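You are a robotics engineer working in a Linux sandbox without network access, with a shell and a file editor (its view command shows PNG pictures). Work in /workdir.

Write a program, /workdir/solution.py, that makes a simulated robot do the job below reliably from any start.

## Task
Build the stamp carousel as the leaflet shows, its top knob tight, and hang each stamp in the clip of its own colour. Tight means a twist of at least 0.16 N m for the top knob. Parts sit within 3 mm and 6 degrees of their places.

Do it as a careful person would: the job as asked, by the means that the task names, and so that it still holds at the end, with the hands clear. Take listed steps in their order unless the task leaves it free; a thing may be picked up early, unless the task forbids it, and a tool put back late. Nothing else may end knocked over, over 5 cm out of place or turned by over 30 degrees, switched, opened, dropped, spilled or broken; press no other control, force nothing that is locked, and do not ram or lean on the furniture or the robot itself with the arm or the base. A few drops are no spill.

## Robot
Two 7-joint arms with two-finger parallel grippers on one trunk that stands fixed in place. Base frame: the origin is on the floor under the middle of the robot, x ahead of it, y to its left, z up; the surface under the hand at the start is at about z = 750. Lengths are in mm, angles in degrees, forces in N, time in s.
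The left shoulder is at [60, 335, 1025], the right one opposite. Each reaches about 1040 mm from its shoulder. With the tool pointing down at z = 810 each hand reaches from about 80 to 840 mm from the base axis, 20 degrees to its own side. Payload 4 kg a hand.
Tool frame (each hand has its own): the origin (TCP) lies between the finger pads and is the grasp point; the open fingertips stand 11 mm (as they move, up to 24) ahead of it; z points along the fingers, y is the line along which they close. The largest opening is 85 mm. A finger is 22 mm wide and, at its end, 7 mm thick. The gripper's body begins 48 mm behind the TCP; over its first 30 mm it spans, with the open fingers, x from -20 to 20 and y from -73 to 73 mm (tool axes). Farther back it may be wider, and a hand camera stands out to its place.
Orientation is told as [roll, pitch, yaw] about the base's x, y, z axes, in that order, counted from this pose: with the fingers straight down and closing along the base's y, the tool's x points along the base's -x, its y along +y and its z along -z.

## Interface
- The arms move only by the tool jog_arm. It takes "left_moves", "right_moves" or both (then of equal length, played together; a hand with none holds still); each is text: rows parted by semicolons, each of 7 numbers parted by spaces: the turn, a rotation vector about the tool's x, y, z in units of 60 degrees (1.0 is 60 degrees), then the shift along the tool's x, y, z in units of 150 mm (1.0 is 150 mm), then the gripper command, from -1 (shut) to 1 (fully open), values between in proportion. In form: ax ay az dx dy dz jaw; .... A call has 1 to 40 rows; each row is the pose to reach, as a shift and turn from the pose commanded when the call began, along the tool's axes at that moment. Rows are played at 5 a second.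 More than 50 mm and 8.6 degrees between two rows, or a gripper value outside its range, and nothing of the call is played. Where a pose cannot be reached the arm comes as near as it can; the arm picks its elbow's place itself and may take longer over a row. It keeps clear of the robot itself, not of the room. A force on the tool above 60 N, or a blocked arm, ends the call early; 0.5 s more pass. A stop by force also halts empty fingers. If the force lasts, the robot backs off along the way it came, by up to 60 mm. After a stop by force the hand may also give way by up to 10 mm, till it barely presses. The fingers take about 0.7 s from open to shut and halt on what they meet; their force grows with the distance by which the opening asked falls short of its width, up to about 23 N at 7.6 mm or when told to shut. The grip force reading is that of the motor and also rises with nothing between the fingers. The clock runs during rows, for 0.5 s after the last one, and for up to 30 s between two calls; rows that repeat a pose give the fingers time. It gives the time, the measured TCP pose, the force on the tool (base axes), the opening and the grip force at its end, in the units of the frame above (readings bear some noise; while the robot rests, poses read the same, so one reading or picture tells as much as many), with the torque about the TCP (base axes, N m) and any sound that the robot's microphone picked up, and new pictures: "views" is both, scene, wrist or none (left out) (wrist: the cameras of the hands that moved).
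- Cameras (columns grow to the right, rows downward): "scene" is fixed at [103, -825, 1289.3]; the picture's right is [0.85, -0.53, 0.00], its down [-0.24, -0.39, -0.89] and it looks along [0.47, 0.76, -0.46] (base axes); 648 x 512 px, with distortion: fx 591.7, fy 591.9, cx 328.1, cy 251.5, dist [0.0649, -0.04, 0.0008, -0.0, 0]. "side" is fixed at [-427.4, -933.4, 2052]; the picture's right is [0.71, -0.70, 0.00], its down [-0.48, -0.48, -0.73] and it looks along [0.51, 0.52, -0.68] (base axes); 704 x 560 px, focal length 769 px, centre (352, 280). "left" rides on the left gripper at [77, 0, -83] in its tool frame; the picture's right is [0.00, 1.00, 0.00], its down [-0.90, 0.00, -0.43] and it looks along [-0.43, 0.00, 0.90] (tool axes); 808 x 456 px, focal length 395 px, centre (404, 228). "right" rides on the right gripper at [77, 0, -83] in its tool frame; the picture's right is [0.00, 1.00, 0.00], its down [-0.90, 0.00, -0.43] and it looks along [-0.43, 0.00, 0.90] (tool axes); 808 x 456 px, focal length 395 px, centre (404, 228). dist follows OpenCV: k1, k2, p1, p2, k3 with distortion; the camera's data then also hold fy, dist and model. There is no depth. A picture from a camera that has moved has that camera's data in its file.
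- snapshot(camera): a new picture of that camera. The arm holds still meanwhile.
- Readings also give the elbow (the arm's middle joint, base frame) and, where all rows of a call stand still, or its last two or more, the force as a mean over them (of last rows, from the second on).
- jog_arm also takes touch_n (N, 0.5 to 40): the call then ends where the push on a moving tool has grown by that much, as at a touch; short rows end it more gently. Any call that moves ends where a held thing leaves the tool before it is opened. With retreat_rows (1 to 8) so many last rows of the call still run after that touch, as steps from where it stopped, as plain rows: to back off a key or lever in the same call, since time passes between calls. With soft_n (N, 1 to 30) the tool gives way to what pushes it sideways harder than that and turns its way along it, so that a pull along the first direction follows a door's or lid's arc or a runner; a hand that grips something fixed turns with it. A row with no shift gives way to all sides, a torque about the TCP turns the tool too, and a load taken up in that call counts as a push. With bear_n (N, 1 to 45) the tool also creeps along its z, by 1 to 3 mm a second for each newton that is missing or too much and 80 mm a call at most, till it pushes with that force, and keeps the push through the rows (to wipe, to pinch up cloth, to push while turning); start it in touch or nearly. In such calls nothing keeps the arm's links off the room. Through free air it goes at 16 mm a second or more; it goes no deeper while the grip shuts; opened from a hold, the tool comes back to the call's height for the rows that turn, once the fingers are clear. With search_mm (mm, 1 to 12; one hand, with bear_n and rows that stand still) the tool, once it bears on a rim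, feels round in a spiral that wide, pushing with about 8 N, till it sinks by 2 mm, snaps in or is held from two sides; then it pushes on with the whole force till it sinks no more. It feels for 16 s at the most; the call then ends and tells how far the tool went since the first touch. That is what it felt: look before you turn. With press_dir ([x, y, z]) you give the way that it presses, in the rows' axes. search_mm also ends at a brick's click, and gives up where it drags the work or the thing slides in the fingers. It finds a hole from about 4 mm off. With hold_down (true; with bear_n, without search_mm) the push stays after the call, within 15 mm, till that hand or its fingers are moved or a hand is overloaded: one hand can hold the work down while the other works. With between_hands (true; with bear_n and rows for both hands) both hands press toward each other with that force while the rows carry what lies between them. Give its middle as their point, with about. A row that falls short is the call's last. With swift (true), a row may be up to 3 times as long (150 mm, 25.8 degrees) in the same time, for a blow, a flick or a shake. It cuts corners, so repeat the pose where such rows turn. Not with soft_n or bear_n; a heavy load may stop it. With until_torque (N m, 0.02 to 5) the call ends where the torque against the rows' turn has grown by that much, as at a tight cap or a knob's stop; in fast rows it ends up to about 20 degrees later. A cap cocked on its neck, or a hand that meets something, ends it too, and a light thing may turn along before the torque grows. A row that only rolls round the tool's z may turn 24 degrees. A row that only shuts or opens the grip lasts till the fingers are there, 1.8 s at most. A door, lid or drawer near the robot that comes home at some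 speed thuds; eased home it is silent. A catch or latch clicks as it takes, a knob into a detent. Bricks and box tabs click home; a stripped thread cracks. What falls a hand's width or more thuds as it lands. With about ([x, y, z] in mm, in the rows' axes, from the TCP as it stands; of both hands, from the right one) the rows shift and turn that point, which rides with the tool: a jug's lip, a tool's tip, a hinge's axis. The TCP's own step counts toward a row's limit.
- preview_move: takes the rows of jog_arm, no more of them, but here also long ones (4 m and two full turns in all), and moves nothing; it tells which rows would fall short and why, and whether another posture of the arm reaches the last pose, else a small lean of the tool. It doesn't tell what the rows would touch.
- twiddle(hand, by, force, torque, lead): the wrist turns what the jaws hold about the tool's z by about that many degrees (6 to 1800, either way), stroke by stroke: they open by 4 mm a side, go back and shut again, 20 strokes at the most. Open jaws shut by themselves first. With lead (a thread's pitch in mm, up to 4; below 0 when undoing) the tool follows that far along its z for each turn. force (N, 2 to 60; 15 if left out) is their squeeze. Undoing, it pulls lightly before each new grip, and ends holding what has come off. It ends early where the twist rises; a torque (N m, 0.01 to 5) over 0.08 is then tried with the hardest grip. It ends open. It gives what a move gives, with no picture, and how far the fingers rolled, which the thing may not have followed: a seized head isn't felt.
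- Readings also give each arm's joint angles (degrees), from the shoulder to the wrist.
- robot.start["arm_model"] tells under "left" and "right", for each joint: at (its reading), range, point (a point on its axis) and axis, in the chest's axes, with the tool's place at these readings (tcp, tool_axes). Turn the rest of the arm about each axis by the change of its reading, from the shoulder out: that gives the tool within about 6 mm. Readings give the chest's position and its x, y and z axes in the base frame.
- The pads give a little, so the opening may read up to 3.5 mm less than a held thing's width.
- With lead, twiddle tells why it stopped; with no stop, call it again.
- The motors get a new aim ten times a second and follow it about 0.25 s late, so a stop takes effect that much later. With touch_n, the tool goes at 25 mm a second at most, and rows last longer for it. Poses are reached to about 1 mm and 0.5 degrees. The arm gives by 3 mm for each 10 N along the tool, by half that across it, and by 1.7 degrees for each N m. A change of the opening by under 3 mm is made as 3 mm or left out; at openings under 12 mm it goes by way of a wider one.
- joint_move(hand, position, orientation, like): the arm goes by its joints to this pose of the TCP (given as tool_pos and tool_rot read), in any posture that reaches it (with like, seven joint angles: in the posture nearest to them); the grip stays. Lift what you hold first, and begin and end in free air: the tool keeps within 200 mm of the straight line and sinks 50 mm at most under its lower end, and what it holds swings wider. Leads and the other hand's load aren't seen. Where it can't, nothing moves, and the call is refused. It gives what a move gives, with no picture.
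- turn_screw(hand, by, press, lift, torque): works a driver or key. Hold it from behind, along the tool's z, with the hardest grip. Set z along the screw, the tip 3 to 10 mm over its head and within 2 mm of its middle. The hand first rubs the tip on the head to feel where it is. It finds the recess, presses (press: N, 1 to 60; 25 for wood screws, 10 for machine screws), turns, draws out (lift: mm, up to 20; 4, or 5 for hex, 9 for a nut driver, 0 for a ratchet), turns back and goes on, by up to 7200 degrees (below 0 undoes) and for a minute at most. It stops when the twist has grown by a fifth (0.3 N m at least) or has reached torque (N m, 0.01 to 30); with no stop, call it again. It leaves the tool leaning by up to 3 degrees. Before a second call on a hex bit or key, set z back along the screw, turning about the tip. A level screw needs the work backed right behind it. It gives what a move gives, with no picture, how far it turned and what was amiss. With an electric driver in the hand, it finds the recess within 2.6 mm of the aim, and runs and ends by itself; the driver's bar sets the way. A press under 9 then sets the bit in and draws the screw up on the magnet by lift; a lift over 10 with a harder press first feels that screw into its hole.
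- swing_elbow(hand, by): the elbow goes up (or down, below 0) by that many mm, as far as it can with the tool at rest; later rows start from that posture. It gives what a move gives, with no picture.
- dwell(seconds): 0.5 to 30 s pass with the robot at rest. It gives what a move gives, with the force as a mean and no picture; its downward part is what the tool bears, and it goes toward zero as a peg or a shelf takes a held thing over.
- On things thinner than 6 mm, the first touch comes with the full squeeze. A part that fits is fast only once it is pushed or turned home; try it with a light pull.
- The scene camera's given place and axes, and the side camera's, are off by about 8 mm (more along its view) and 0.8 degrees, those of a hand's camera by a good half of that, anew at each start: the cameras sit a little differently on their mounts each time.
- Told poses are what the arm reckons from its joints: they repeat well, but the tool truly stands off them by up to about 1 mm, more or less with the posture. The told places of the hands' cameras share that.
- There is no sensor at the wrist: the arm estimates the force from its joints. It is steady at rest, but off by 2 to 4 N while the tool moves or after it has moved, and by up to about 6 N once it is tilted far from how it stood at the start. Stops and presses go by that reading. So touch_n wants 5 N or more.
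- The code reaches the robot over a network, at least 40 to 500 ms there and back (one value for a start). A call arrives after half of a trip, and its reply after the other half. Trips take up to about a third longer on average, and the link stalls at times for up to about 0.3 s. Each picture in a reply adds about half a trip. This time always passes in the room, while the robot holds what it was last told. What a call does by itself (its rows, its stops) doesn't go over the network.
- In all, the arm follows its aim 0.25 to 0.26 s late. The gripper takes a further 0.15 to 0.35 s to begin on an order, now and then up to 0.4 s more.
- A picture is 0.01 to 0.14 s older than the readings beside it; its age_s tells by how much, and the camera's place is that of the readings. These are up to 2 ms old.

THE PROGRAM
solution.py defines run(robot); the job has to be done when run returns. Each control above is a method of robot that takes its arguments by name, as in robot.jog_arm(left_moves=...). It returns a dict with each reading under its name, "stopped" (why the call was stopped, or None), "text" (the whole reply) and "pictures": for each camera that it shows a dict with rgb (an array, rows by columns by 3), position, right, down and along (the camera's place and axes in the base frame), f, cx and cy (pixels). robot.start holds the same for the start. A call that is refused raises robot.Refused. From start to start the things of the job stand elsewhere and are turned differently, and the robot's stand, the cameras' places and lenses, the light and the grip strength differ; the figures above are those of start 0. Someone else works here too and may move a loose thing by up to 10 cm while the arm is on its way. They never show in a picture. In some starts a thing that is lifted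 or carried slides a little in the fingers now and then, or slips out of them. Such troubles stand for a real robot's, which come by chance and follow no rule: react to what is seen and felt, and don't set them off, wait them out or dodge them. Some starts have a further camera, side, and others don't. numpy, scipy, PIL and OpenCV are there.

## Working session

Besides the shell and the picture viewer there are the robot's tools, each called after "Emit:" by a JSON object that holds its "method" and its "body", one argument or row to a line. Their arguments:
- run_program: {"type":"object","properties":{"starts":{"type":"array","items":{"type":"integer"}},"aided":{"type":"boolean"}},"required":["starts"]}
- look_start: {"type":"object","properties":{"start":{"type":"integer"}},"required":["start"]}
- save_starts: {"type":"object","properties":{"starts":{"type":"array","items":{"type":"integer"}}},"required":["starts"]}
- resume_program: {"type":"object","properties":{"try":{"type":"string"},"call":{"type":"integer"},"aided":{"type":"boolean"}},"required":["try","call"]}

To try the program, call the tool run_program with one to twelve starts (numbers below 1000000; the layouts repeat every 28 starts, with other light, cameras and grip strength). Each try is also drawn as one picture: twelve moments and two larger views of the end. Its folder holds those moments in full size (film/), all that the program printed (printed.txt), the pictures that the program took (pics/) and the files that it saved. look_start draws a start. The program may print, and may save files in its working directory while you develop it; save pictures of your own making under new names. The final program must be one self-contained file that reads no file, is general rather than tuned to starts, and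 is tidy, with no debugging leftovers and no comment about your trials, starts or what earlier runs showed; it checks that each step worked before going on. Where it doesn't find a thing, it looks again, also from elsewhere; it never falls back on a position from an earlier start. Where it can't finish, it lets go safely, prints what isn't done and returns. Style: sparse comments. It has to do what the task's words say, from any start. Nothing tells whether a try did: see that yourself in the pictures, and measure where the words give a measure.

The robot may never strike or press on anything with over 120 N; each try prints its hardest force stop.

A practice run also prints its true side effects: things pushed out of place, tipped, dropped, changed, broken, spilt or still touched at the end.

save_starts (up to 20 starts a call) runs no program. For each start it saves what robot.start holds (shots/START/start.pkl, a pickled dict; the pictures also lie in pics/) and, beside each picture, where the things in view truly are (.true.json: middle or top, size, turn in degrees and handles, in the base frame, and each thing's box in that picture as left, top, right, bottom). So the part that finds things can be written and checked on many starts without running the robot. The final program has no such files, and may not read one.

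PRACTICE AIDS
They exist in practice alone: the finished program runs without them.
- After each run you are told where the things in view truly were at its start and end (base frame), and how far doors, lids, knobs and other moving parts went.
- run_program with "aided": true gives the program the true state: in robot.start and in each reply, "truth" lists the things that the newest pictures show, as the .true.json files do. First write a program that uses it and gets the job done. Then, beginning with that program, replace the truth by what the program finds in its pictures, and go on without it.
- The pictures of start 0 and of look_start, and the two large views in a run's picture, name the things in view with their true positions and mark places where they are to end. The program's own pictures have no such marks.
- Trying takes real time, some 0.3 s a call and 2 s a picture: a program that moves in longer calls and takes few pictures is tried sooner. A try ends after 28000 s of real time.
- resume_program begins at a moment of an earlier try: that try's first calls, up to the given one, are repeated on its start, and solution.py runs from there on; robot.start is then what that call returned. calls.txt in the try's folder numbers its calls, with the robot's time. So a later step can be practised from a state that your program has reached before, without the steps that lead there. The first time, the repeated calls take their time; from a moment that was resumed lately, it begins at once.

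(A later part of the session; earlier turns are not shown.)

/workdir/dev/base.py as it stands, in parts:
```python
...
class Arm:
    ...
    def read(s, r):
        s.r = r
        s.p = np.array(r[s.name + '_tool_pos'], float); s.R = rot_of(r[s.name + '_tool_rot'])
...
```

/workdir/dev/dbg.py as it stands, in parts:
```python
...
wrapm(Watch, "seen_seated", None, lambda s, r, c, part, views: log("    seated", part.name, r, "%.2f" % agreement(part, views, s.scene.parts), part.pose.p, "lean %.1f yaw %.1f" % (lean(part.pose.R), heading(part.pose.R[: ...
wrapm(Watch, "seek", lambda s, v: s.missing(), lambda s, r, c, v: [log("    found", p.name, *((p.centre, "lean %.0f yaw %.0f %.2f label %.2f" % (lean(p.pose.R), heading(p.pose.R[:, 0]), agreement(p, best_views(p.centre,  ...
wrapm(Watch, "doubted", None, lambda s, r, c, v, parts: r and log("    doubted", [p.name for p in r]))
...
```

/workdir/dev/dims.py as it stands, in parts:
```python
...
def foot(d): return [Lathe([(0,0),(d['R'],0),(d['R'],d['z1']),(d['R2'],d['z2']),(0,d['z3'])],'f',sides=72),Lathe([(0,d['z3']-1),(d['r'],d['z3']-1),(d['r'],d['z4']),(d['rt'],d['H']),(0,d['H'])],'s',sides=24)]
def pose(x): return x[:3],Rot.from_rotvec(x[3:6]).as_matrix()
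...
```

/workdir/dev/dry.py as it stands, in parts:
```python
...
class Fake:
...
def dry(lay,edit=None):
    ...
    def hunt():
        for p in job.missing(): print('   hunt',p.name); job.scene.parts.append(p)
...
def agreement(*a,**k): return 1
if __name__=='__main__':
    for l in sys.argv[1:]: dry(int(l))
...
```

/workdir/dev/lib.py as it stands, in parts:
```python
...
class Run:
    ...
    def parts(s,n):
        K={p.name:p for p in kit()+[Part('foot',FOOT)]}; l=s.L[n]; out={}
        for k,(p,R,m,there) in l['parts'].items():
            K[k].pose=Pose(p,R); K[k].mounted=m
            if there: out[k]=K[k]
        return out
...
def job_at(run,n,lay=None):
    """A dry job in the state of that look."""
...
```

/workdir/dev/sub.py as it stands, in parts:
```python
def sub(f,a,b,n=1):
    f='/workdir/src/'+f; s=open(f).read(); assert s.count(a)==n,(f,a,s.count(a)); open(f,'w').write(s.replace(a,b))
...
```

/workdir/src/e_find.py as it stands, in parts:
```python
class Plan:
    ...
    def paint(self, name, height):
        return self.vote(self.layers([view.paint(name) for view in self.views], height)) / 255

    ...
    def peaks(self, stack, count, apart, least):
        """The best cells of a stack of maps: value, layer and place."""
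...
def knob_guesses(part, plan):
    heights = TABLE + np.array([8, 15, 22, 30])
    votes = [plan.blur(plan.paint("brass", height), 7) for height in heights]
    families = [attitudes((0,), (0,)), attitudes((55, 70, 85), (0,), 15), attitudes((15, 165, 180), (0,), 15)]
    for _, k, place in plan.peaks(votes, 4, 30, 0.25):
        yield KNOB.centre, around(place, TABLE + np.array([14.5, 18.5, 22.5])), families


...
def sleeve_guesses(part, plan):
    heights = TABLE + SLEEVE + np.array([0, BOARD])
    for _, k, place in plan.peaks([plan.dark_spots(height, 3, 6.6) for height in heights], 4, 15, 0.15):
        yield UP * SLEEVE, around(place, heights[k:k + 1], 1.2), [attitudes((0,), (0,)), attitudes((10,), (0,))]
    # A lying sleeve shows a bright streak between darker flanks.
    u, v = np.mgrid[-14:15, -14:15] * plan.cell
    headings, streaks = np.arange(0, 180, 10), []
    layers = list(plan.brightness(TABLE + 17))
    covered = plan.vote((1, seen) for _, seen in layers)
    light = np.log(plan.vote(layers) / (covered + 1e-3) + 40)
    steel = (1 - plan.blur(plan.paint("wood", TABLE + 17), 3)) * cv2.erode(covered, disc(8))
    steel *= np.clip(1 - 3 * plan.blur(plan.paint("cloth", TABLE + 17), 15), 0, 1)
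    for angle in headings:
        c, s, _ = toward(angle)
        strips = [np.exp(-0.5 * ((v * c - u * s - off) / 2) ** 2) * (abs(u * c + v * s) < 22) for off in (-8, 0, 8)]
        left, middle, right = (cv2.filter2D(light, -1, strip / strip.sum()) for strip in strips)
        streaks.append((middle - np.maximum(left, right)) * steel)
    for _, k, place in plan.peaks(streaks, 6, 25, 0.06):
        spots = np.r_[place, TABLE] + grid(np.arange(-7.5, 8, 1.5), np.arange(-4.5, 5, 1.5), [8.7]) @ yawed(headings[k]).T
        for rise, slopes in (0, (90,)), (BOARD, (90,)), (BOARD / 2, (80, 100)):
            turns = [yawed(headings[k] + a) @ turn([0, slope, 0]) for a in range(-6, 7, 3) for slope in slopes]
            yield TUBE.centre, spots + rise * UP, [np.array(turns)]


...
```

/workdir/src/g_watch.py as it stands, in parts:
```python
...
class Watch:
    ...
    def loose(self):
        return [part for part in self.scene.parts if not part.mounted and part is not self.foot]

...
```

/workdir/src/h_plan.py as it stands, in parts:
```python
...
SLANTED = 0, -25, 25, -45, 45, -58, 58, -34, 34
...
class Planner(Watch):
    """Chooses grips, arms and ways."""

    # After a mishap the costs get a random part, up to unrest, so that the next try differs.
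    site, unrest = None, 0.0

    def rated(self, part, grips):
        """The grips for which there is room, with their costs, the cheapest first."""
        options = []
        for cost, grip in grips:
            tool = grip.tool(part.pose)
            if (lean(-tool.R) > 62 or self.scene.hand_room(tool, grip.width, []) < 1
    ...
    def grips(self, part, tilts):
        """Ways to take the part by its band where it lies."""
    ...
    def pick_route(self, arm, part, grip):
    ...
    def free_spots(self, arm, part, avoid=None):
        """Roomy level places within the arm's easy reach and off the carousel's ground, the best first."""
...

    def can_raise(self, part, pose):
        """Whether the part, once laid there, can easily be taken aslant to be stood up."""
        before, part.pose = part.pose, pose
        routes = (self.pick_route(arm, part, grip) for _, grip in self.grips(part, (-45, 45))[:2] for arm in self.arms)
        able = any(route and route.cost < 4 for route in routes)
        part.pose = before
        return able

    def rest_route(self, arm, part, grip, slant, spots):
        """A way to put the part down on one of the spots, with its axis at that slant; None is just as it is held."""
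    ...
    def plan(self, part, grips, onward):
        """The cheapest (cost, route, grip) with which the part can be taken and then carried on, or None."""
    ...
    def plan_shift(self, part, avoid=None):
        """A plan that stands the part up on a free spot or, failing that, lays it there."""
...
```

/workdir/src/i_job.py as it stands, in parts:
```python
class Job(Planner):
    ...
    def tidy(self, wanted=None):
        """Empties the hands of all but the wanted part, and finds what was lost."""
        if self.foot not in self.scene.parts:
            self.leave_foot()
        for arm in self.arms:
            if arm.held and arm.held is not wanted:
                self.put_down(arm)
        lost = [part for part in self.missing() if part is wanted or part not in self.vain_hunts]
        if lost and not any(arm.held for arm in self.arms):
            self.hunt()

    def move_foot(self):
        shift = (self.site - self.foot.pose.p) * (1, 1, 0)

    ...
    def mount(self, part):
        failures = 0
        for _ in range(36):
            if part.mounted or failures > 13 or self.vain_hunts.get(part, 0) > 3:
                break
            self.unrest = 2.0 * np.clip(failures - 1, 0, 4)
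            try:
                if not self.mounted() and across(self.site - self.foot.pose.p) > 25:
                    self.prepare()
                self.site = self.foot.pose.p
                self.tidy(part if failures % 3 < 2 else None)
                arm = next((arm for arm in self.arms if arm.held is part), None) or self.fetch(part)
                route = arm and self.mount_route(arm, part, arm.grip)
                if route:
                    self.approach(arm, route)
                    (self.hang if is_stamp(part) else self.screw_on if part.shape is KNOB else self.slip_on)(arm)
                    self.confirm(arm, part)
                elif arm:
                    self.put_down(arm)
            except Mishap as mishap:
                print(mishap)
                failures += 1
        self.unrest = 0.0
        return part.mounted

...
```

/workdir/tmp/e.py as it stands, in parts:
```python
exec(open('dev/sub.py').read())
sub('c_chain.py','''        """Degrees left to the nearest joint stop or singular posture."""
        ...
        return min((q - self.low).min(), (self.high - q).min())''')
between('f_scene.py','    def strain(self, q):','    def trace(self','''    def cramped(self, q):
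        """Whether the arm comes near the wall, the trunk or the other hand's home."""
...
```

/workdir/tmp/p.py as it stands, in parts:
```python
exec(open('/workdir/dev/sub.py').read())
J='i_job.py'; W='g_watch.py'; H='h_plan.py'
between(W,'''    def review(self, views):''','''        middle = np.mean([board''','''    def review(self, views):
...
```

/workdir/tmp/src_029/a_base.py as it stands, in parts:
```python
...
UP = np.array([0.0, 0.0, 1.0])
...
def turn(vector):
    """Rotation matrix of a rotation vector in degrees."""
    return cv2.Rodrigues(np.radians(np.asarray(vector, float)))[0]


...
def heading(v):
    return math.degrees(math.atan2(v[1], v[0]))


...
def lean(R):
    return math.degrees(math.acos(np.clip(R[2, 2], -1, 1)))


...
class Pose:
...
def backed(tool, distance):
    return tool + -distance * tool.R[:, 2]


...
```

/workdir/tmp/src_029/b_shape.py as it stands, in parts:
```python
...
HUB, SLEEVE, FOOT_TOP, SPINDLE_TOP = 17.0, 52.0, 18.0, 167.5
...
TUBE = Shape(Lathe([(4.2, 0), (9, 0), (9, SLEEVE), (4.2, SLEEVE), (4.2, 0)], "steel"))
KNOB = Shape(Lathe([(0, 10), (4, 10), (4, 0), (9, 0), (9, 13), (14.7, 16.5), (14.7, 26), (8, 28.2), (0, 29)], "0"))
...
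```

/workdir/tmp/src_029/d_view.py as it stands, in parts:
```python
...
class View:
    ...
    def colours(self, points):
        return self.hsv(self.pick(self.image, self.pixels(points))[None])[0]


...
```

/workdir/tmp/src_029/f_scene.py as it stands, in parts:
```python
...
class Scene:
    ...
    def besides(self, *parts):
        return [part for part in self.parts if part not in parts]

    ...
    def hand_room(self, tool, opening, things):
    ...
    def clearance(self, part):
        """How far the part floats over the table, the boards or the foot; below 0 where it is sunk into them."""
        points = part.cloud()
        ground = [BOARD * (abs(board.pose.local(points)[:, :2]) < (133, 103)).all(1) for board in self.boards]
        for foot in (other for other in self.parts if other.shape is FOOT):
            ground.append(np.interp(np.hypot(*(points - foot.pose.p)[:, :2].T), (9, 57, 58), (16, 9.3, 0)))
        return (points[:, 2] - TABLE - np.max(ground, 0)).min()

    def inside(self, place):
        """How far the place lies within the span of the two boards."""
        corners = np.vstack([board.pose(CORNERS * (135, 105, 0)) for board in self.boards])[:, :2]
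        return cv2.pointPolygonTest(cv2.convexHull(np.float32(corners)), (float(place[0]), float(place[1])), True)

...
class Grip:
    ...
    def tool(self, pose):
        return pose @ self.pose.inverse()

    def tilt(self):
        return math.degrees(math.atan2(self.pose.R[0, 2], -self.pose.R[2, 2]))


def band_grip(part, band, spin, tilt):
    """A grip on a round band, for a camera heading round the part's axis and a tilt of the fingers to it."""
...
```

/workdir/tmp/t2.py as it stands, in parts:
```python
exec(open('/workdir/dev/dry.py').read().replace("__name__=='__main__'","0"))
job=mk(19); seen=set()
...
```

```bash
cd /workdir && for s in 63 66 69 76; do echo "--- $s"; grep -E '^(!!|REFUSED|INJ d|    found|    STEER|== (pick.*(PINCH|lean [1-9][0-9])|drag))' runs/030_start$s/log.txt | awk '!/found/ || NR>14' | cut -c1-190 | grep -v 'test drop'; done | head -150
```

```text
--- 63
== pick green stamp left lean 75 tilt -90 cam 109  [540.7 108.  766.1]
!! approach: the carousel was not seen in its place
INJ drop large wheel 0.27 [531.2 129.6 911.5]
    found large wheel [563.6 245.9 780.5] lean 12 yaw 41 0.82 label 0.00 [(154, [564.0, 246.0, 782.0], 12)]
    found second sleeve [628.9 132.8 758.9] lean 90 yaw 97 0.80 label 0.00 [(154, [630.0, 133.0, 758.0], 90)]
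== pick large wheel left lean 12 tilt 0 cam -154  [563.6 245.9 780.5]
INJ drop large wheel 0.13 [504.6 102.2 914. ]
    found large wheel [542.4 172.8 777.4] lean 16 yaw 46 0.82 label 0.00 [(175, [543.0, 173.0, 779.0], 16)]
== pick large wheel left lean 16 tilt 0 cam -76  [542.4 172.8 777.4]
== pick blue stamp left lean 11 tilt 0 cam 57  [375.2 269.6 782.6]
== pick red stamp left lean 14 tilt 0 cam -149  [437.9 135.1 783.9]
== pick green stamp left lean 87 tilt 45 cam -155  [519.9 210.  768.2]
REFUSED joint_move it found no way there; nothing moved [ 42.5  29.3   1.  126.8  83.4  37.7  37.8] [  44.3   37.8   -1.6  100.9   47.    68.5 -138.4]
REFUSED joint_move it found no way there; nothing moved [ 42.5  29.3   1.  126.8  83.4  37.7  37.8] [  43.9   33.6   -2.2   98.7   45.5   73.2 -133.6]
REFUSED joint_move it found no way there; nothing moved [ 41.   22.8  -0.9 124.7  73.4  40.4  50.8] [  44.3   37.8   -1.6  100.9   47.    68.5 -138.4]
REFUSED joint_move it found no way there; nothing moved [ -5.9  31.3 -34.5  95.9  20.2  58.9 119.5] [  44.3   37.8   -1.6  100.9   47.    68.5 -138.4]
REFUSED joint_move it found no way there; nothing moved [ -6.6  29.2 -35.6  92.9  18.6  63.7 120.8] [  44.3   37.8   -1.6  100.9   47.    68.5 -138.4]
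REFUSED joint_move it found no way there; nothing moved [ -5.9  31.3 -34.6  95.9  20.4  58.9 119.3] [  43.9   33.6   -2.2   98.7   45.5   73.2 -133.6]
!! swing: the green stamp slipped out of the fingers
    found green stamp [474.1 165.  786.9] lean 0 yaw -8 0.74 label 1.44 [(289, [474.0, 165.0, 788.0], 0)]
== pick yellow stamp left lean 87 tilt 90 cam 99  [392.1 403.  760.5]
== pick yellow stamp left lean 87 tilt 45 cam -81  [505.8 329.  768. ]
== pick second sleeve left lean 90 tilt 58 cam -84  [628.9 132.8 758.9]
!! swing: the second sleeve slipped out of the fingers
    found second sleeve [481.3  86.8 774.9] lean 0 yaw 4 0.83 label 0.00 [(427, [481.0, 87.0, 776.0], 0)]
INJ drop second sleeve 0.45 [430.3 -43.3 979.5]
    found second sleeve [549.8  10.5 758.9] lean 90 yaw -3 0.61 label 0.00 [(447, [551.0, 11.0, 758.0], 90)]
== pick second sleeve left lean 90 tilt -90 cam 1  [549.8  10.5 758.9]
== pick second sleeve left lean 90 tilt 58 cam 93  [474.6 119.9 757.9]
REFUSED joint_move it found no way there; nothing moved [  7.2  31.    5.4 111.9 -51.   46.8 -56.1] [ -8.7  47.1   0.6  98.4 -52.1  77.3 148.6]
REFUSED joint_move it found no way there; nothing moved [  7.2  31.    5.4 111.9 -51.   46.8 -56.1] [ -8.6  42.4   0.8  97.5 -51.3  80.8 144.2]
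REFUSED joint_move it found no way there; nothing moved [  8.6  26.4   7.2 109.5 -46.7  52.  -62.7] [ -8.7  47.1   0.6  98.4 -52.1  77.3 148.6]
REFUSED joint_move it found no way there; nothing moved [  42.5   28.7   27.2   97.1  -15.1   58.  -102.6] [ -8.7  47.1   0.6  98.4 -52.1  77.3 148.6]
REFUSED joint_move it found no way there; nothing moved [  43.    27.3   27.7   95.3  -14.2   61.  -103.5] [ -8.7  47.1   0.6  98.4 -52.1  77.3 148.6]
REFUSED joint_move it found no way there; nothing moved [  42.5   28.9   27.1   97.   -15.1   58.  -102.7] [ -8.6  42.4   0.8  97.5 -51.3  80.8 144.2]
INJ drop small wheel 0.16 [ 448.6 -169.3  911.2]
    found small wheel [ 463.4 -269.   766.1] lean 0 yaw -122 0.74 label 0.00 [(537, [464.0, -268.0, 766.0], 0)]
INJ drop small wheel 0.22 [ 446.9 -105.7  942.6]
    found small wheel [ 457.  -200.1  776.1] lean 12 yaw -75 0.70 label 0.00 [(558, [458.0, -200.0, 776.0], 12)]
    found pink stamp [ 451.8 -229.3  782.6] lean 0 yaw 35 0.65 label 0.00 [(558, [452.0, -229.0, 784.0], 0)]
== pick small wheel right lean 12 tilt 0 cam -105  [ 457.  -200.1  776.1]
!! approach: the way for the orange stamp has changed
--- 66
INJ drop large wheel 0.84 [474.4 -23.4 963.6]
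    found large wheel [512.7  44.  767.2] lean 8 yaw 139 0.80 label 0.00 [(93, [514.0, 43.0, 768.0], 7)]
== drag cpu 49 wall 355
== pick large wheel left lean 8 tilt 8 cam 45 PINCH [512.7  44.  767.2]
    found large wheel [513.3  43.  768. ] lean 8 yaw 139 0.83 label 0.00 [(112, [514.0, 43.0, 768.0], 7)]
== drag cpu 65 wall 458
== pick large wheel left lean 8 tilt 8 cam 45 PINCH [513.3  43.  768. ]
    found large wheel [529.2 130.8 766.3] lean 7 yaw 140 0.77 label 0.00 [(133, [530.0, 131.0, 766.0], 7)]
INJ drop large wheel 0.79 [465.  -17.1 944.8]
    found large wheel [506.3  54.1 765.3] lean 8 yaw 171 0.80 label 0.00 [(154, [508.0, 53.0, 766.0], 7)]
== pick red stamp left lean 17 tilt 0 cam 62  [407.5 318.2 784.8]
!! approach: the way for the red stamp has changed
== pick blue stamp left lean 88 tilt -58 cam 88  [604.1  99.5 761.6]
!! swing: the blue stamp slipped out of the fingers
    found blue stamp [572.9 182.8 768.8] lean 88 yaw -68 0.76 label 20.00 [(271, [574.0, 183.0, 770.0], 87)]
== pick blue stamp left lean 88 tilt 58 cam 22  [572.9 182.8 768.8]
INJ drop second sleeve 0.13 [ 467.4 -103.2  925.1]
    found second sleeve [ 463.5 -205.   783.4] lean 0 yaw 14 0.82 label 0.00 [(356, [465.0, -206.0, 784.0], 0)]
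INJ drop small wheel 0.26 [ 568.  -141.4  921.2]
    found small wheel [ 619.2 -249.6  765.4] lean 0 yaw -22 0.72 label 0.00 [(396, [620.0, -251.0, 766.0], 0)]
INJ drop small wheel 0.11 [ 546.2 -125.5  908.5]
    found small wheel [ 630.5 -194.4  765.6] lean 0 yaw -33 0.75 label 0.00 [(417, [632.0, -196.0, 766.0], 0)]
    found knob [ 593.6 -202.2  770.8] lean 66 yaw -105 0.77 label 0.00 [(417, [595.0, -204.0, 771.0], 69)]
== pick knob right lean 66 tilt -25 cam -15  [ 593.6 -202.2  770.8]
--- 69
== pick green stamp right lean 88 tilt -90 cam 107  [356.7 107.3 761. ]
== pick green stamp left lean 88 tilt 58 cam -77  [280.   90.6 760.4]
INJ drop large wheel 0.65 [465.6  19.9 959.5]
    found large wheel [479.5  96.3 797.6] lean 23 yaw -139 0.79 label 0.00 [(113, [479.0, 97.0, 799.0], 23)]
== pick large wheel left lean 23 tilt 0 cam -65  [479.5  96.3 797.6]
INJ drop large wheel 0.70 [ 443.9   31.9 1011.2]
    found large wheel [465.5  61.3 768.5] lean 8 yaw -176 0.82 label 0.00 [(134, [465.0, 62.0, 769.0], 8)]
== drag cpu 61 wall 724
== pick red stamp left lean 88 tilt 97 cam 165 PINCH [283.6 416.1 760.4]
    found red stamp [350.2 359.1 766. ] lean 99 yaw -16 0.78 label 20.00 [(243, [349.0, 360.0, 766.0], 98)]
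== pick red stamp left lean 99 tilt 90 cam 74  [350.2 359.1 766. ]
== pick red stamp left lean 87 tilt -45 cam 95  [490.1 301.4 768.3]
INJ drop second sleeve 0.76 [438.4  22.2 979.6]
    found second sleeve [403.6 -65.1 757.7] lean 90 yaw -90 0.67 label 0.00 [(337, [403.0, -64.0, 758.0], 90)]
== drag cpu 75 wall 1067
== pick second sleeve left lean 90 tilt -90 cam -90 PINCH [403.6 -65.1 757.7]
    found second sleeve [ 418.8 -150.   764.5] lean 105 yaw -69 0.81 label 0.00 [(359, [419.0, -149.0, 765.0], 74)]
== pick second sleeve right lean 75 tilt 45 cam -90  [ 418.8 -150.   764.5]
INJ drop small wheel 0.49 [487.4 -35.3 939.7]
    found small wheel [ 519.2 -120.2  763.2] lean 6 yaw 33 0.79 label 0.00 [(419, [519.0, -120.0, 763.0], 6)]
INJ drop small wheel 0.25 [440.5   9.6 958.5]
    found small wheel [517.6  22.9 763.7] lean 8 yaw 49 0.77 label 0.00 [(441, [517.0, 24.0, 764.0], 8)]
== drag cpu 109 wall 1408
== pick small wheel left lean 8 tilt 17 cam 180 PINCH [517.6  22.9 763.7]
    found small wheel [533.5 113.1 758. ] lean 0 yaw 50 0.84 label 0.00 [(462, [533.0, 114.0, 758.0], 0)]
--- 76
== pick red stamp left lean 94 tilt 58 cam -148  [483.6 121.1 762.1]
INJ drop large wheel 0.53 [563.3  31.8 947.3]
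    found large wheel [581.8 137.8 763.4] lean 6 yaw -160 0.79 label 0.00 [(89, [583.0, 137.0, 764.0], 6)]
INJ drop large wheel 0.13 [533.8   9.6 947. ]
    found large wheel [572.2  90.9 766. ] lean 7 yaw -177 0.80 label 0.00 [(110, [573.0, 90.0, 767.0], 7)]
    found large wheel [574.7  91.4 766.3] lean 7 yaw 176 0.83 label 0.00 [(129, [575.0, 91.0, 767.0], 7)]
!! approach: the way for the green stamp has changed
!! swing: the red stamp slipped out of the fingers
    found red stamp [386.8 -15.1 779.6] lean 0 yaw -177 0.80 label 0.54 [(215, [388.0, -15.0, 780.0], 0)]
== pick yellow stamp right lean 87 tilt 58 cam -145  [283.1 159.  760.9]
!! pick: the yellow stamp is no longer where it was
    found yellow stamp [325.7 131.6 761.6] lean 86 yaw 123 0.73 label 20.00 [(252, [326.0, 132.0, 762.0], 87)]
== pick yellow stamp right lean 86 tilt 45 cam -147  [325.7 131.6 761.6]
!! make_room: the yellow stamp slipped out of the fingers
    found yellow stamp [287.8 107.2 779.1] lean 0 yaw 154 0.76 label 0.59 [(272, [288.0, 107.0, 780.0], 0)]
== pick second sleeve left lean 90 tilt 90 cam -103  [432.6 132.9 756.9]
== pick second sleeve left lean 90 tilt -90 cam 13  [459.2 135.7 757.7]
== pick second sleeve left lean 90 tilt -90 cam 33  [459.8 134.9 757.6]
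== pick second sleeve left lean 90 tilt -90 cam 14  [459.7 135.7 757.5]
== pick second sleeve left lean 90 tilt -90 cam 33  [459.8 135.3 757.7]
== pick second sleeve left lean 90 tilt -90 cam 13  [459.8 135.  757.4]
== pick second sleeve left lean 90 tilt -90 cam 14  [460.1 135.3 757.7]
== pick second sleeve left lean 90 tilt -90 cam 33  [459.4 135.3 757.6]
== pick second sleeve left lean 90 tilt -90 cam 33  [460.1 135.7 757.8]
== pick second sleeve left lean 90 tilt -90 cam 33  [459.7 135.7 757.9]
== pick second sleeve left lean 90 tilt 90 cam -166  [459.9 135.2 757.7]
== pick second sleeve left lean 90 tilt -90 cam 33  [459.2 135.4 757.6]
== pick second sleeve left lean 90 tilt -90 cam 14  [459.7 135.8 757.3]
INJ drop second sleeve 0.32 [534.9  -0.1 971.8]
    found second sleeve [500.2  77.6 775. ] lean 0 yaw 1 0.74 label 0.00 [(598, [501.0, 77.0, 776.0], 0)]
INJ drop small wheel 0.50 [551.8 -24.6 952.5]
    found small wheel [ 561.8 -122.3  758.6] lean 180 yaw -13 0.77 label 0.00 [(642, [563.0, -122.0, 758.0], 180)]
== drag cpu 116 wall 1667
== pick small wheel right lean 180 tilt -180 cam 165 PINCH [ 561.8 -122.3  758.6]
    found small wheel [ 629.5 -169.7  763.2] lean 161 yaw -23 0.84 label 0.00 [(663, [630.0, -170.0, 763.0], 161)]
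== pick small wheel right lean 161 tilt -137 cam 60  [ 629.5 -169.7  763.2]
    found small wheel [ 587.2 -217.3  766.8] lean 180 yaw 107 0.76 label 0.00 [(690, [588.0, -218.0, 766.0], 180)]
== pick small wheel right lean 180 tilt -135 cam 105  [ 587.2 -217.3  766.8]
REFUSED joint_move it found no way there; nothing moved [-15.4  56.7  -2.9  65.8 -36.5  83.9 131.2] [-24.3  34.4  -0.2 126.  -93.   59.9 -22.1]
REFUSED joint_move it found no way there; nothing moved [-15.4  56.7  -2.9  65.8 -36.5  83.9 131.2] [-24.2  27.9  -0.1 124.3 -88.3  59.9 -31.6]
REFUSED joint_move it found no way there; nothing moved [-15.6  53.6  -3.4  63.8 -36.   87.8 127.9] [-24.3  34.4  -0.2 126.  -93.   59.9 -22.1]
REFUSED joint_move it found no way there; nothing moved [ 14.   37.9  13.5  75.7  -8.8  67.6 105.3] [-24.3  34.4  -0.2 126.  -93.   59.9 -22.1]
REFUSED joint_move it found no way there; nothing moved [ 14.   37.9  13.5  75.7  -8.8  67.6 105.3] [-24.2  27.9  -0.1 124.3 -88.3  59.9 -31.6]
REFUSED joint_move it found no way there; nothing moved [ 13.7  35.8  13.3  71.1  -8.   74.2 104.6] [-24.3  34.4  -0.2 126.  -93.   59.9 -22.1]
    found small wheel [ 550.9 -246.2  766.3] lean 0 yaw 53 0.78 label 0.00 [(721, [552.0, -246.0, 766.0], 0)]
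INJ drop small wheel 0.40 [546.8 -37.1 954.7]
    found small wheel [ 559.8 -134.4  763.1] lean 6 yaw 30 0.77 label 0.00 [(742, [561.0, -134.0, 763.0], 6)]
== pick orange stamp right lean 92 tilt -115 cam -7  [ 309.4 -285.2  762. ]
== pick orange stamp right lean 91 tilt 45 cam -64  [ 489.7 -209.9  770.5]
== pick purple stamp right lean 92 tilt 45 cam -109  [ 360.7 -377.8  762.2]
REFUSED joint_move it found no way there; nothing moved [-47.5  31.6   4.4 123.4 -43.6  60.8 -22.8] [-32.5  43.1   0.8  99.2 -49.4  73.6 144.2]
REFUSED joint_move it found no way there; nothing moved [-47.5  31.6   4.4 123.4 -43.6  60.8 -22.8] [-32.3  38.6   1.1  97.7 -48.3  77.7 139.6]
REFUSED joint_move it found no way there; nothing moved [-46.6  25.5   5.5 121.3 -40.6  67.  -28.8] [-32.5  43.1   0.8  99.2 -49.4  73.6 144.2]
REFUSED joint_move it found no way there; nothing moved [  0.1   9.9  16.9 123.6  -3.9  47.  -89.5] [-32.5  43.1   0.8  99.2 -49.4  73.6 144.2]
REFUSED joint_move it found no way there; nothing moved [  0.6   7.1  17.1 120.7  -2.7  52.6 -90.7] [-32.5  43.1   0.8  99.2 -49.4  73.6 144.2]
```

```bash
cd /workdir && n=$(grep -n 'pick second sleeve' runs/030_start76/log.txt | head -1 | cut -d: -f1); sed -n "$n,$((n+48))p" runs/030_start76/log.txt | cut -c1-170; echo ...; n=$(grep -n 'INJ drop second' runs/030_start76/log.txt | head -1 | cut -d: -f1); sed -n "$((n-42)),${n}p" runs/030_start76/log.txt | cut -c1-170
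```

```text
== pick second sleeve left lean 90 tilt 90 cam -103  [432.6 132.9 756.9]
#306 660 r join [ 287.3 -334.5 1080. ] miss [-0.2  0.  -0.1] 0.3 F[ 2  0 -1] w85.1 
#307 665 l join [429.  117.7 864.7] miss [ 0.5 -0.  -0.5] 0.3 F[-1  0  0] w84.9 
#309 667 l jog_ [429.  117.7 821.4] miss [-0.2 -0.  -0.3] 0.3 F[-1 -1  0] w42.1 
#310 668 l jog_ [429.  117.7 821.4] miss [-0.2 -0.  -0.2] 0.2 F[-1 -1  0] w42.1 
#312 669 l jog_ [429.4 117.1 801.5] miss [ 0.6 -0.  -0.2] 0.2 F[0 0 0] w42.1 
#313 671 l jog_ to10 [429.4 117.3 776.5] miss [-0.4  0.2 -0.4] 0.2 F[1 0 0] w42.1 
#314 673 l jog_ [429.4 117.3 776.5] miss [-0.5  0.2 -0.4] 0.2 F[1 0 0] w16.8 
    moved [ 0.5  0.2  0.7  0.8 -0.1 -0. ]
#315 674 l jog_ [429.4 117.3 788.5] miss [ 0.2 -0.   0.1] 0.2 F[ 0  2 -2] w16.8 
#316 675 l jog_ [429.4 117.3 846.5] miss [0.2 0.1 0.2] 0.2 F[-2  0 -2] w16.8 
    hold second sleeve True 0.72 [ 0.  -0.1 -0.1] [0.5 0.  0. ] label 0.00
== put_down cpu 73 wall 948
#318 676 l jog_ [429.4 117.3 870.3] miss [-0.3  0.1  0.1] 0.2 F[ 0  0 -2] w16.8 
#319 681 l join [444.4 131.4 870.2] miss [-0.5  0.2  0.6] 0.1 F[ 0  0 -1] w16.8 
#320 682 l jog_ [444.4 131.4 813.2] miss [ 0.4 -0.1 -0. ] 0.1 F[-1  0  0] w16.8 
    hold second sleeve True 0.69 [ 0.  0. -0.] [ 0.3  0.  -0. ] label 0.00
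#322 683 l jog_ [444.4 131.3 786.1] miss [-0.1  0.1  0.1] 0.3 F[1 0 1] w16.8 
#323 684 l jog_ to6 [444.4 131.3 777.1] miss [-0.2  0.2  0. ] 0.3 F[ 0 -1  0] w16.8 
#324 686 l jog_ [444.4 131.3 777.1] miss [-0.3  0.2  0.1] 0.3 F[ 0 -1  1] w26.9 
#325 687 l jog_ [444.4 131.  822.1] miss [-0.3  0.2  0. ] 0.3 F[-1  0 -2] w26.9 
== make_room cpu 74 wall 975
== pick second sleeve left lean 90 tilt -90 cam 13  [459.2 135.7 757.7]
#327 690 l jog_ [444.4 131.  864.8] miss [-0.2 -0.2  0.2] 0.3 F[ 0  0 -2] w26.9 
#328 700 l join [443.9 132.1 864.7] miss [ 0.2  0.  -0.3] 0.3 F[-1 -1 -1] w26.9 
#330 701 l jog_ [443.9 132.1 822.2] miss [0.2 0.2 0.3] 0.3 F[0 0 1] w41.6 
#331 702 l jog_ [443.9 132.1 822.2] miss [0.2 0.2 0.4] 0.2 F[0 0 1] w41.6 
#333 704 l jog_ [444.1 132.2 801.9] miss [ 0.3  0.1 -0.1] 0.2 F[-1  0  0] w41.6 
#334 705 l jog_ to10 [444.1 132.2 776.9] miss [ 0.2  0.2 -0.5] 0.1 F[ 0  0 -1] w41.6 
#335 707 l jog_ [444.1 132.2 776.9] miss [ 0.   0.4 -0.6] 0.1 F[0 0 0] w16.8 
    moved [ 0.5  0.2 -0.2  0.  -0.3 -0. ]
#336 708 l jog_ [444.1 132.2 788.9] miss [0.4 0.1 0.3] 0.1 F[ 0 -1 -3] w16.8 
#337 709 l jog_ [444.1 132.2 846.9] miss [ 0.5 -0.   0.5] 0.1 F[ 0 -1 -2] w16.8 
    hold second sleeve True 0.74 [-0.  -0.  -0.5] [ 3.   0.2 -0. ] label 0.00
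== put_down cpu 75 wall 1003
#339 711 l jog_ [444.1 132.2 869.8] miss [-0.1  0.6  0.8] 0.1 F[ 0 -1 -1] w16.8 
#340 713 l join [446.7 126.2 869.8] miss [ 0.2 -0.3  0.2] 0.2 F[-1  0 -2] w16.8 
#341 714 l jog_ [446.7 126.2 812.8] miss [-0.2  0.1  0.2] 0.2 F[-2 -1 -1] w16.8 
    hold second sleeve True 0.75 [ 0. -0.  0.] [ 1.6  0.  -0.1] label 0.00
#343 715 l jog_ [446.4 126.6 785.8] miss [ 0.3 -0.  -0.3] 0.1 F[ 0 -1  1] w16.8 
#344 716 l jog_ to6 [446.4 126.6 776.8] miss [ 0.2 -0.2 -0.1] 0.1 F[ 0 -1  0] w16.8 
#345 718 l jog_ [446.4 126.6 776.8] miss [ 0.2 -0.1 -0. ] 0.1 F[ 0 -1  0] w26.5 
#346 720 l jog_ [445.9 127.8 821.8] miss [0.3 0.4 0.1] 0.1 F[ 0 -1 -2] w26.5 
== make_room cpu 76 wall 1020
== pick second sleeve left lean 90 tilt -90 cam 33  [459.8 134.9 757.6]
#348 722 l jog_ [445.9 127.8 865.5] miss [ 0.  -0.2  0.7] 0.1 F[ 0  1 -3] w26.9 
#349 723 l join [446.5 126.1 864.6] miss [-0.6 -0.   0.4] 0.2 F[ 0  0 -1] w26.5 
#351 725 l jog_ [446.5 126.1 822. ] miss [-0.6  0.1 -0.1] 0.2 F[-1  0  0] w42.8 
#352 726 l jog_ [446.5 126.1 822. ] miss [-0.6  0.1 -0.1] 0.2 F[-1  0  0] w42.8 
...
#553 962 l jog_ [444.1 131.3 786.5] miss [-0.5 -0.2 -0.2] 0.1 F[ 0 -1 -1] w16.8 
#554 964 l jog_ to6 [444.1 131.3 777.5] miss [-0.3 -0.1 -0.5] 0.1 F[-1 -1  0] w16.8 
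#555 965 l jog_ [444.1 131.3 777.5] miss [-0.4 -0.1 -0.3] 0.1 F[-1 -1  0] w26.9 
#556 966 l jog_ [443.7 131.8 822.5] miss [-0.1 -0.1  0.7] 0.2 F[-1  0 -3] w26.9 
== make_room cpu 95 wall 1411
== pick second sleeve left lean 90 tilt -90 cam 14  [459.7 135.8 757.3]
#558 969 l jog_ [443.7 131.8 865.1] miss [-0.6  0.1  0.2] 0.2 F[ 0 -1 -2] w26.9 
#559 970 l join [444.3 132.1 864.7] miss [ 0.4 -0.1 -0.6] 0.3 F[-1 -1 -1] w26.5 
#561 972 l jog_ [444.3 132.1 821.8] miss [0.6 0.  0.1] 0.3 F[-1 -1  0] w42.3 
#562 973 l jog_ [444.3 132.1 821.8] miss [0.4 0.1 0.3] 0.3 F[-1 -1  0] w42.3 
#564 974 l jog_ [444.5 132.3 801.8] miss [-0.3 -0.1  0.4] 0.2 F[0 1 0] w42.3 
#565 976 l jog_ to10 [444.3 132.2 776.8] miss [ 0.2  0.4 -0.2] 0.1 F[ 0 -1  0] w42.3 
#566 977 l jog_ [444.3 132.2 776.8] miss [ 0.2  0.5 -0.1] 0.1 F[ 0 -1  0] w16.8 
    moved [ 0.1  0.1 -0.1 -0.1  0.1 -0.1]
#567 978 l jog_ [444.3 132.2 788.8] miss [-0.2  0.5  0.1] 0.2 F[-1  0 -3] w16.8 
#568 979 l jog_ [444.3 132.2 846.8] miss [0.1 0.4 0.2] 0.1 F[-1 -1 -2] w16.3 
    hold second sleeve True 0.81 [-0.5 -0.1 10.8] [ -1.4 -33.6   0.3] label 0.00
== put_down cpu 97 wall 1429
#570 981 l jog_ [444.3 132.2 902.1] miss [-0.1  0.7  0.9] 0.1 F[ 0  0 -3] w16.3 
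#571 985 l join [467.5 159.2 900.3] miss [0.4 0.1 0. ] 0.2 F[-1  0 -2] w16.3 
#572 986 l jog_ [467.5 159.2 843.3] miss [-0.2  0.3  0.2] 0.2 F[ 1  0 -2] w16.3 
    hold second sleeve True 0.81 [-0.1  0.1 -0. ] [ 1.5 -0.2  0.9] label 0.00
#574 987 l jog_ [466.6 159.4 816.3] miss [0.  0.5 0.8] 0.2 F[ 0 -1 -1] w16.3 
#575 988 l jog_ to6 [466.6 159.4 807.3] miss [-0.1  0.2 -0.2] 0.2 F[0 1 1] w16.3 
#576 990 l jog_ [466.6 159.4 807.3] miss [-0.2  0.2 -0.2] 0.2 F[0 1 0] w26.9 
#577 991 l jog_ [476.5 195.5 832.4] miss [-0.1  0.   0. ] 0.3 F[ 0 -1 -2] w26.5 
== pick second sleeve left lean 0 tilt 0 cam -110  [459.7 134.4 774.6]
#579 993 l jog_ [476.5 195.5 880.3] miss [-0.7  0.1  0.5] 0.3 F[ 0  0 -3] w26.9 
#580 999 l join [459.7 134.2 864.7] miss [-0.2  0.1  0.1] 0.2 F[-1  0 -1] w26.9 
#581 1001 l jog_ [459.7 134.2 855. ] miss [-0.1  0.4  0.5] 0.3 F[-1  0  0] w29.7 
#582 1002 l jog_ [459.7 134.2 855. ] miss [-0.1  0.4  0.5] 0.3 F[-1  0  0] w29.7 
#584 1003 l jog_ [460.5 134.6 835.7] miss [ 0.1  0.5 -0. ] 0.3 F[-1 -1  0] w29.7 
#585 1005 l jog_ to10 [460.5 134.6 810.7] miss [-0.1  0.6 -0.3] 0.3 F[-1  0  0] w29.7 
#586 1006 l jog_ [460.5 134.6 810.7] miss [-0.1  0.6 -0.1] 0.3 F[-1  0  1] w16.8 
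    moved [ 0.8  0.3  0.7 -0.  -0.   0.6]
#587 1007 l jog_ [460.5 134.6 822.7] miss [ 0.4 -0.1  0.5] 0.3 F[-1  0 -3] w16.8 
#588 1008 l jog_ [460.5 134.6 880.7] miss [-0.1 -0.1  0.9] 0.3 F[ 0 -2 -2] w16.8 
    hold second sleeve True 0.73 [ 1.3 -0.   0. ] [-0.  -0.6  2. ] label 0.00
== approach cpu 97 wall 1470
#590 1010 l jog_ [460.5 134.6 903.5] miss [-0.5  0.1  0.1] 0.3 F[ 0  0 -1] w16.8 
#591 1011 l join [494.5  89.3 937.8] miss [ 0.2 -0.5 -0.2] 0.3 F[-1  0 -2] w16.8 
#592 1013 l jog_ [ 535.2    0.9 1008.1] miss [ 0.4 -0.1 -0.9] 0.3 F[ 0  0 -2] w26.9 
INJ drop second sleeve 0.32 [534.9  -0.1 971.8]
```

```bash
cd /workdir && export OMP_NUM_THREADS=1 OPENBLAS_NUM_THREADS=1 && cat > tmp/t1.py <<'E'
exec(open('/workdir/dev/dry.py').read().replace("if __name__=='__main__':","if 0:"))
R=Run('030_start76'); print([n for n in R.L if 340<n<356])
job=job_at(R,350); part=job.parts['second sleeve']
print(part.pose.p, part.pose.R[:,2], job.foot.pose.p, job.site)
for p in job.loose(): print(p.name,p.centre,lean(p.pose.R))
spots={arm: job.free_spots(arm, part, None) for arm in job.arms}
print({a.name:np.array(s) for a,s in spots.items()})
poses=[part.pose, part.pose @ Pose(UP * SLEEVE, turn([180, 0, 0]))]
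for part.pose in poses:
    print('can_raise',job.can_raise(part,part.pose))
    for c,g in job.grips(part,SLANTED):
        for arm in job.arms:
            r=job.pick_route(arm,part,g)
            if r: 
                rr=job.rest_route(arm,part,g,0,spots[arm])
                print('%.1f tilt %.0f open %.0f'%(c,g.tilt(),g.opening),arm.name,'pick %.1f'%r.cost,'rest',rr and rr.cost)
E
python tmp/t1.py
```

```text
[342, 347, 350, 353]
[481.56 149.18 757.56] [-0.84 -0.55  0.  ] [524.67  -8.41 750.78] [524.67  -8.41 750.78]
small wheel [ 583.88 -260.12  766.43] 0.03856706344065289
pink stamp [ 442.5  -156.42  783.33] 0.034899079624125064
orange stamp [ 309.39 -285.17  762.03] 91.78486882435305
teal stamp [ 329.29 -183.7   761.98] 92.24834693865789
purple stamp [ 360.73 -377.79  762.2 ] 92.01555726194498
knob [ 436.74 -312.39  771.88] 0.07529618325879933
second sleeve [459.85 134.88 757.57] 89.97056773781578
{'left': array([[460., 135., 750.],
       [475., 180., 758.],
       [415., 105., 750.],
       [490., 225., 758.],
       [415., 150., 750.],
       [520., 180., 758.],
       [505., 270., 758.],
       [385.,  75., 750.]]), 'right': array([[340.,  15., 750.],
       [370., -15., 750.],
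       [370.,  45., 750.],
       [325.,  60., 750.],
       [355.,  90., 750.],
       [400.,  90., 750.],
       [325., 120., 750.],
       [370., -60., 750.]])}
can_raise False
can_raise False
```

```bash
cd /workdir && export OMP_NUM_THREADS=1 OPENBLAS_NUM_THREADS=1 && cat > tmp/t1.py <<'E'
exec(open('/workdir/dev/dry.py').read().replace("if __name__=='__main__':","if 0:"))
R=Run('030_start76')
job=job_at(R,350); part=job.parts['second sleeve']
print([(b.pose.p,heading(b.pose.R[:,0])) for b in job.scene.boards])
p0=part.pose
for dz in 0,1.4:
  poses=[p0+dz*UP, (p0+dz*UP) @ Pose(UP * SLEEVE, turn([180, 0, 0]))]
  for part.pose in poses:
    print('dz',dz,'can_raise',job.can_raise(part,part.pose), 'band at',part.pose(UP*42))
    for tilt in 45,-45,58,-58:
      for spin in heading(part.pose.R[2]) + np.array([0, 180]):
        g=band_grip(part,TUBE.bands[0],spin,tilt); tool=g.tool(part.pose)
        if lean(-tool.R)>62: continue
        print('  tilt',tilt,'lean %.0f'%lean(-tool.R),'ground %.1f'%job.scene.hand_room(tool,g.width,[]),'self %.1f'%job.scene.hand_room(tool,g.width,[part]),
          [[round(job.scene.hand_room(backed(tool,b),g.width+s,job.scene.besides(part)),1) for b in (0,12,24,45)] for s in (24,12,6)])
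E
python tmp/t1.py
```

```text
[(array([453.84, 271.37, 748.33]), -13.39772690960247), (array([ 500.1 , -261.74,  748.67]), -11.348353409767627)]
dz 0 can_raise False band at [446.49 126.08 757.58]
  tilt 45 lean 45 ground 0.5 self 0.1 [[np.float64(1.9), np.float64(10.4), np.float64(12.3), np.float64(22.0)], [np.float64(1.0), np.float64(9.5), np.float64(12.2), np.float64(21.2)], [np.float64(0.7), np.float64(9.2), np.float64(12.2), np.float64(20.9)]]
  tilt -45 lean 45 ground 0.5 self 0.1 [[np.float64(1.9), np.float64(10.4), np.float64(12.3), np.float64(22.0)], [np.float64(1.0), np.float64(9.5), np.float64(12.2), np.float64(21.2)], [np.float64(0.7), np.float64(9.2), np.float64(12.2), np.float64(20.9)]]
  tilt 58 lean 32 ground 0.7 self 0.1 [[np.float64(2.4), np.float64(9.4), np.float64(9.4), np.float64(13.4)], [np.float64(1.3), np.float64(9.4), np.float64(9.4), np.float64(12.6)], [np.float64(0.9), np.float64(9.4), np.float64(9.4), np.float64(12.3)]]
  tilt -58 lean 32 ground 0.7 self 0.1 [[np.float64(2.4), np.float64(9.4), np.float64(9.4), np.float64(13.4)], [np.float64(1.3), np.float64(9.4), np.float64(9.4), np.float64(12.6)], [np.float64(0.9), np.float64(9.4), np.float64(9.4), np.float64(12.3)]]
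dz 0 can_raise False band at [473.21 143.68 757.56]
  tilt 45 lean 45 ground 0.5 self 0.1 [[np.float64(-3.5), np.float64(4.0), np.float64(12.5), np.float64(27.3)], [np.float64(-2.7), np.float64(3.0), np.float64(11.5), np.float64(26.4)], [np.float64(-0.5), np.float64(2.7), np.float64(11.2), np.float64(26.1)]]
  tilt -45 lean 45 ground 0.5 self 0.1 [[np.float64(-3.5), np.float64(4.0), np.float64(12.5), np.float64(27.3)], [np.float64(-2.7), np.float64(3.0), np.float64(11.5), np.float64(26.4)], [np.float64(-0.5), np.float64(2.7), np.float64(11.2), np.float64(26.1)]]
  tilt 58 lean 32 ground 0.7 self 0.1 [[np.float64(-4.0), np.float64(6.1), np.float64(16.3), 30], [np.float64(-2.7), np.float64(5.0), np.float64(15.2), 30], [np.float64(-0.5), np.float64(4.7), np.float64(14.8), 30]]
  tilt -58 lean 32 ground 0.7 self 0.1 [[np.float64(-4.0), np.float64(6.1), np.float64(16.3), 30], [np.float64(-2.7), np.float64(5.0), np.float64(15.2), 30], [np.float64(-0.5), np.float64(4.7), np.float64(14.8), 30]]
dz 1.4 can_raise True band at [446.49 126.08 758.98]
  tilt 45 lean 45 ground 1.9 self 0.1 [[np.float64(3.3), np.float64(11.5), np.float64(12.2), np.float64(22.2)], [np.float64(2.4), np.float64(10.9), np.float64(11.9), np.float64(21.3)], [np.float64(2.1), np.float64(10.6), np.float64(11.8), np.float64(21.1)]]
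  tilt -45 lean 45 ground 1.9 self 0.1 [[np.float64(3.3), np.float64(11.5), np.float64(12.2), np.float64(22.2)], [np.float64(2.4), np.float64(10.9), np.float64(11.9), np.float64(21.3)], [np.float64(2.1), np.float64(10.6), np.float64(11.8), np.float64(21.1)]]
  tilt 58 lean 32 ground 2.1 self 0.1 [[np.float64(3.8), np.float64(9.4), np.float64(9.4), np.float64(14.0)], [np.float64(2.7), np.float64(9.4), np.float64(9.4), np.float64(13.3)], [np.float64(2.3), np.float64(9.4), np.float64(9.4), np.float64(13.0)]]
  tilt -58 lean 32 ground 2.1 self 0.1 [[np.float64(3.8), np.float64(9.4), np.float64(9.4), np.float64(14.0)], [np.float64(2.7), np.float64(9.4), np.float64(9.4), np.float64(13.3)], [np.float64(2.3), np.float64(9.4), np.float64(9.4), np.float64(13.0)]]
dz 1.4 can_raise False band at [473.21 143.68 758.96]
  tilt 45 lean 45 ground 1.9 self 0.1 [[np.float64(-3.1), np.float64(5.4), np.float64(13.9), np.float64(28.7)], [np.float64(-1.8), np.float64(4.4), np.float64(12.9), np.float64(27.8)], [np.float64(-0.5), np.float64(4.1), np.float64(12.6), np.float64(27.5)]]
  tilt -45 lean 45 ground 1.9 self 0.1 [[np.float64(-3.1), np.float64(5.4), np.float64(13.9), np.float64(28.7)], [np.float64(-1.8), np.float64(4.4), np.float64(12.9), np.float64(27.8)], [np.float64(-0.5), np.float64(4.1), np.float64(12.6), np.float64(27.5)]]
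  tilt 58 lean 32 ground 2.1 self 0.1 [[np.float64(-2.6), np.float64(7.5), np.float64(17.7), 30], [np.float64(-2.3), np.float64(6.4), np.float64(16.6), 30], [np.float64(-0.5), np.float64(6.1), np.float64(16.2), 30]]
  tilt -58 lean 32 ground 2.1 self 0.1 [[np.float64(-2.6), np.float64(7.5), np.float64(17.7), 30], [np.float64(-2.3), np.float64(6.4), np.float64(16.6), 30], [np.float64(-0.5), np.float64(6.1), np.float64(16.2), 30]]
```

```bash
cd /workdir && export OMP_NUM_THREADS=1 OPENBLAS_NUM_THREADS=1 && python - <<'E'
exec(open('dev/sub.py').read())
sub('i_job.py','''        if lost and not any(arm.held for arm in self.arms):
            self.hunt()
''','''        if lost and not any(arm.held for arm in self.arms):
            self.hunt()
        for part in self.loose():
            self.scene.unsink(part)
''')
sub('f_scene.py','''    def inside(self, place):''','''    def unsink(self, part):
        depth = -self.clearance(part)
        if 0 < depth < 3:
            part.pose += depth * UP

    def inside(self, place):''')
sub('i_job.py','''        for _ in range(36):
            if part.mounted or failures > 13 or self.vain_hunts.get(part, 0) > 3:
                break
            self.unrest = 2.0 * np.clip(failures - 1, 0, 4)''','''        for attempt in range(36):
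            if part.mounted or failures > 13 or self.vain_hunts.get(part, 0) > 3:
                break
            self.unrest = np.clip(attempt + failures - 3, 0, 8)''')
sub('h_plan.py','''    # After a mishap the costs get a random part, up to unrest, so that the next try differs.''','''    # When a step drags on, the costs get a random part, up to unrest, so that the next attempt differs.''')
sub('e_find.py','''    for _, k, place in plan.peaks(votes, 4, 30, 0.25):
        yield KNOB.centre''','''    for _, _, place in plan.peaks(votes, 4, 30, 0.25):
        yield KNOB.centre''')
sub('e_find.py','''plan.paint("brass", height)''','''plan.paint(part.colours[0], height)''')
sub('e_find.py','''        yield KNOB.centre, around''','''        yield part.shape.centre, around''')
sub('e_find.py','''            yield TUBE.centre, spots''','''            yield part.shape.centre, spots''')
E
dev/build.sh; cat > tmp/t1.py <<'E'
exec(open('/workdir/dev/dry.py').read().replace("if __name__=='__main__':","if 0:"))
R=Run('030_start76')
job=job_at(R,350); part=job.parts['second sleeve']
job.tidy(); print(part.centre, [(p.name, round(job.scene.clearance(p),1)) for p in job.loose()])
c,r,g=job.plan_shift(part); print(c,g.tilt(),g.opening)
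E
python tmp/t1.py
for d in runs/029_* runs/030_* runs/02[12]_*; do echo "$(basename $d): $(grep '^== pick' $d/log.txt | awk '{print $3,$4}' | sort | uniq -c | sort -rn | head -3 | awk '{printf "%s %s x%s; ", $2,$3,$1}')"; done
```

```text
[459.85 134.88 758.96] [('small wheel', np.float64(0.0)), ('pink stamp', np.float64(0.1)), ('orange stamp', np.float64(0.2)), ('teal stamp', np.float64(0.0)), ('purple stamp', np.float64(0.3)), ('knob', np.float64(0.0)), ('second sleeve', np.float64(0.0))]
13.147796478101684 45.0 42
029_start35: yellow stamp x3; green stamp x3; teal stamp x1; 
029_start38: purple stamp x4; small wheel x2; blue stamp x2; 
029_start39: second sleeve x3; pink stamp x3; green stamp x3; 
029_start41: red stamp x4; green stamp x3; first sleeve x3; 
029_start48: yellow stamp x4; second sleeve x4; teal stamp x3; 
029_start49: second sleeve x11; yellow stamp x2; knob right x2; 
029_start52: red stamp x3; blue stamp x2; yellow stamp x1; 
029_start54: second sleeve x8; pink stamp x2; blue stamp x2; 
030_start63: second sleeve x6; green stamp x4; yellow stamp x3; 
030_start66: small wheel x5; large wheel x5; blue stamp x3; 
030_start69: red stamp x5; small wheel x4; second sleeve x4; 
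030_start76: second sleeve x15; small wheel x6; red stamp x4; 
021_start28: teal stamp x3; red stamp x3; knob right x3; 
021_start31: purple stamp x13; yellow stamp x5; teal stamp x4; 
021_start45: yellow stamp x13; teal stamp x13; red stamp x5; 
021_start51: green stamp x14; red stamp x12; yellow stamp x4; 
022_start117: yellow stamp x2; red stamp x2; purple stamp x2; 
022_start29: purple stamp x3; second sleeve x2; yellow stamp x1; 
022_start58: orange stamp x4; yellow stamp x1; teal stamp x1; 
022_start88: red stamp x3; pink stamp x3; yellow stamp x1; 
```

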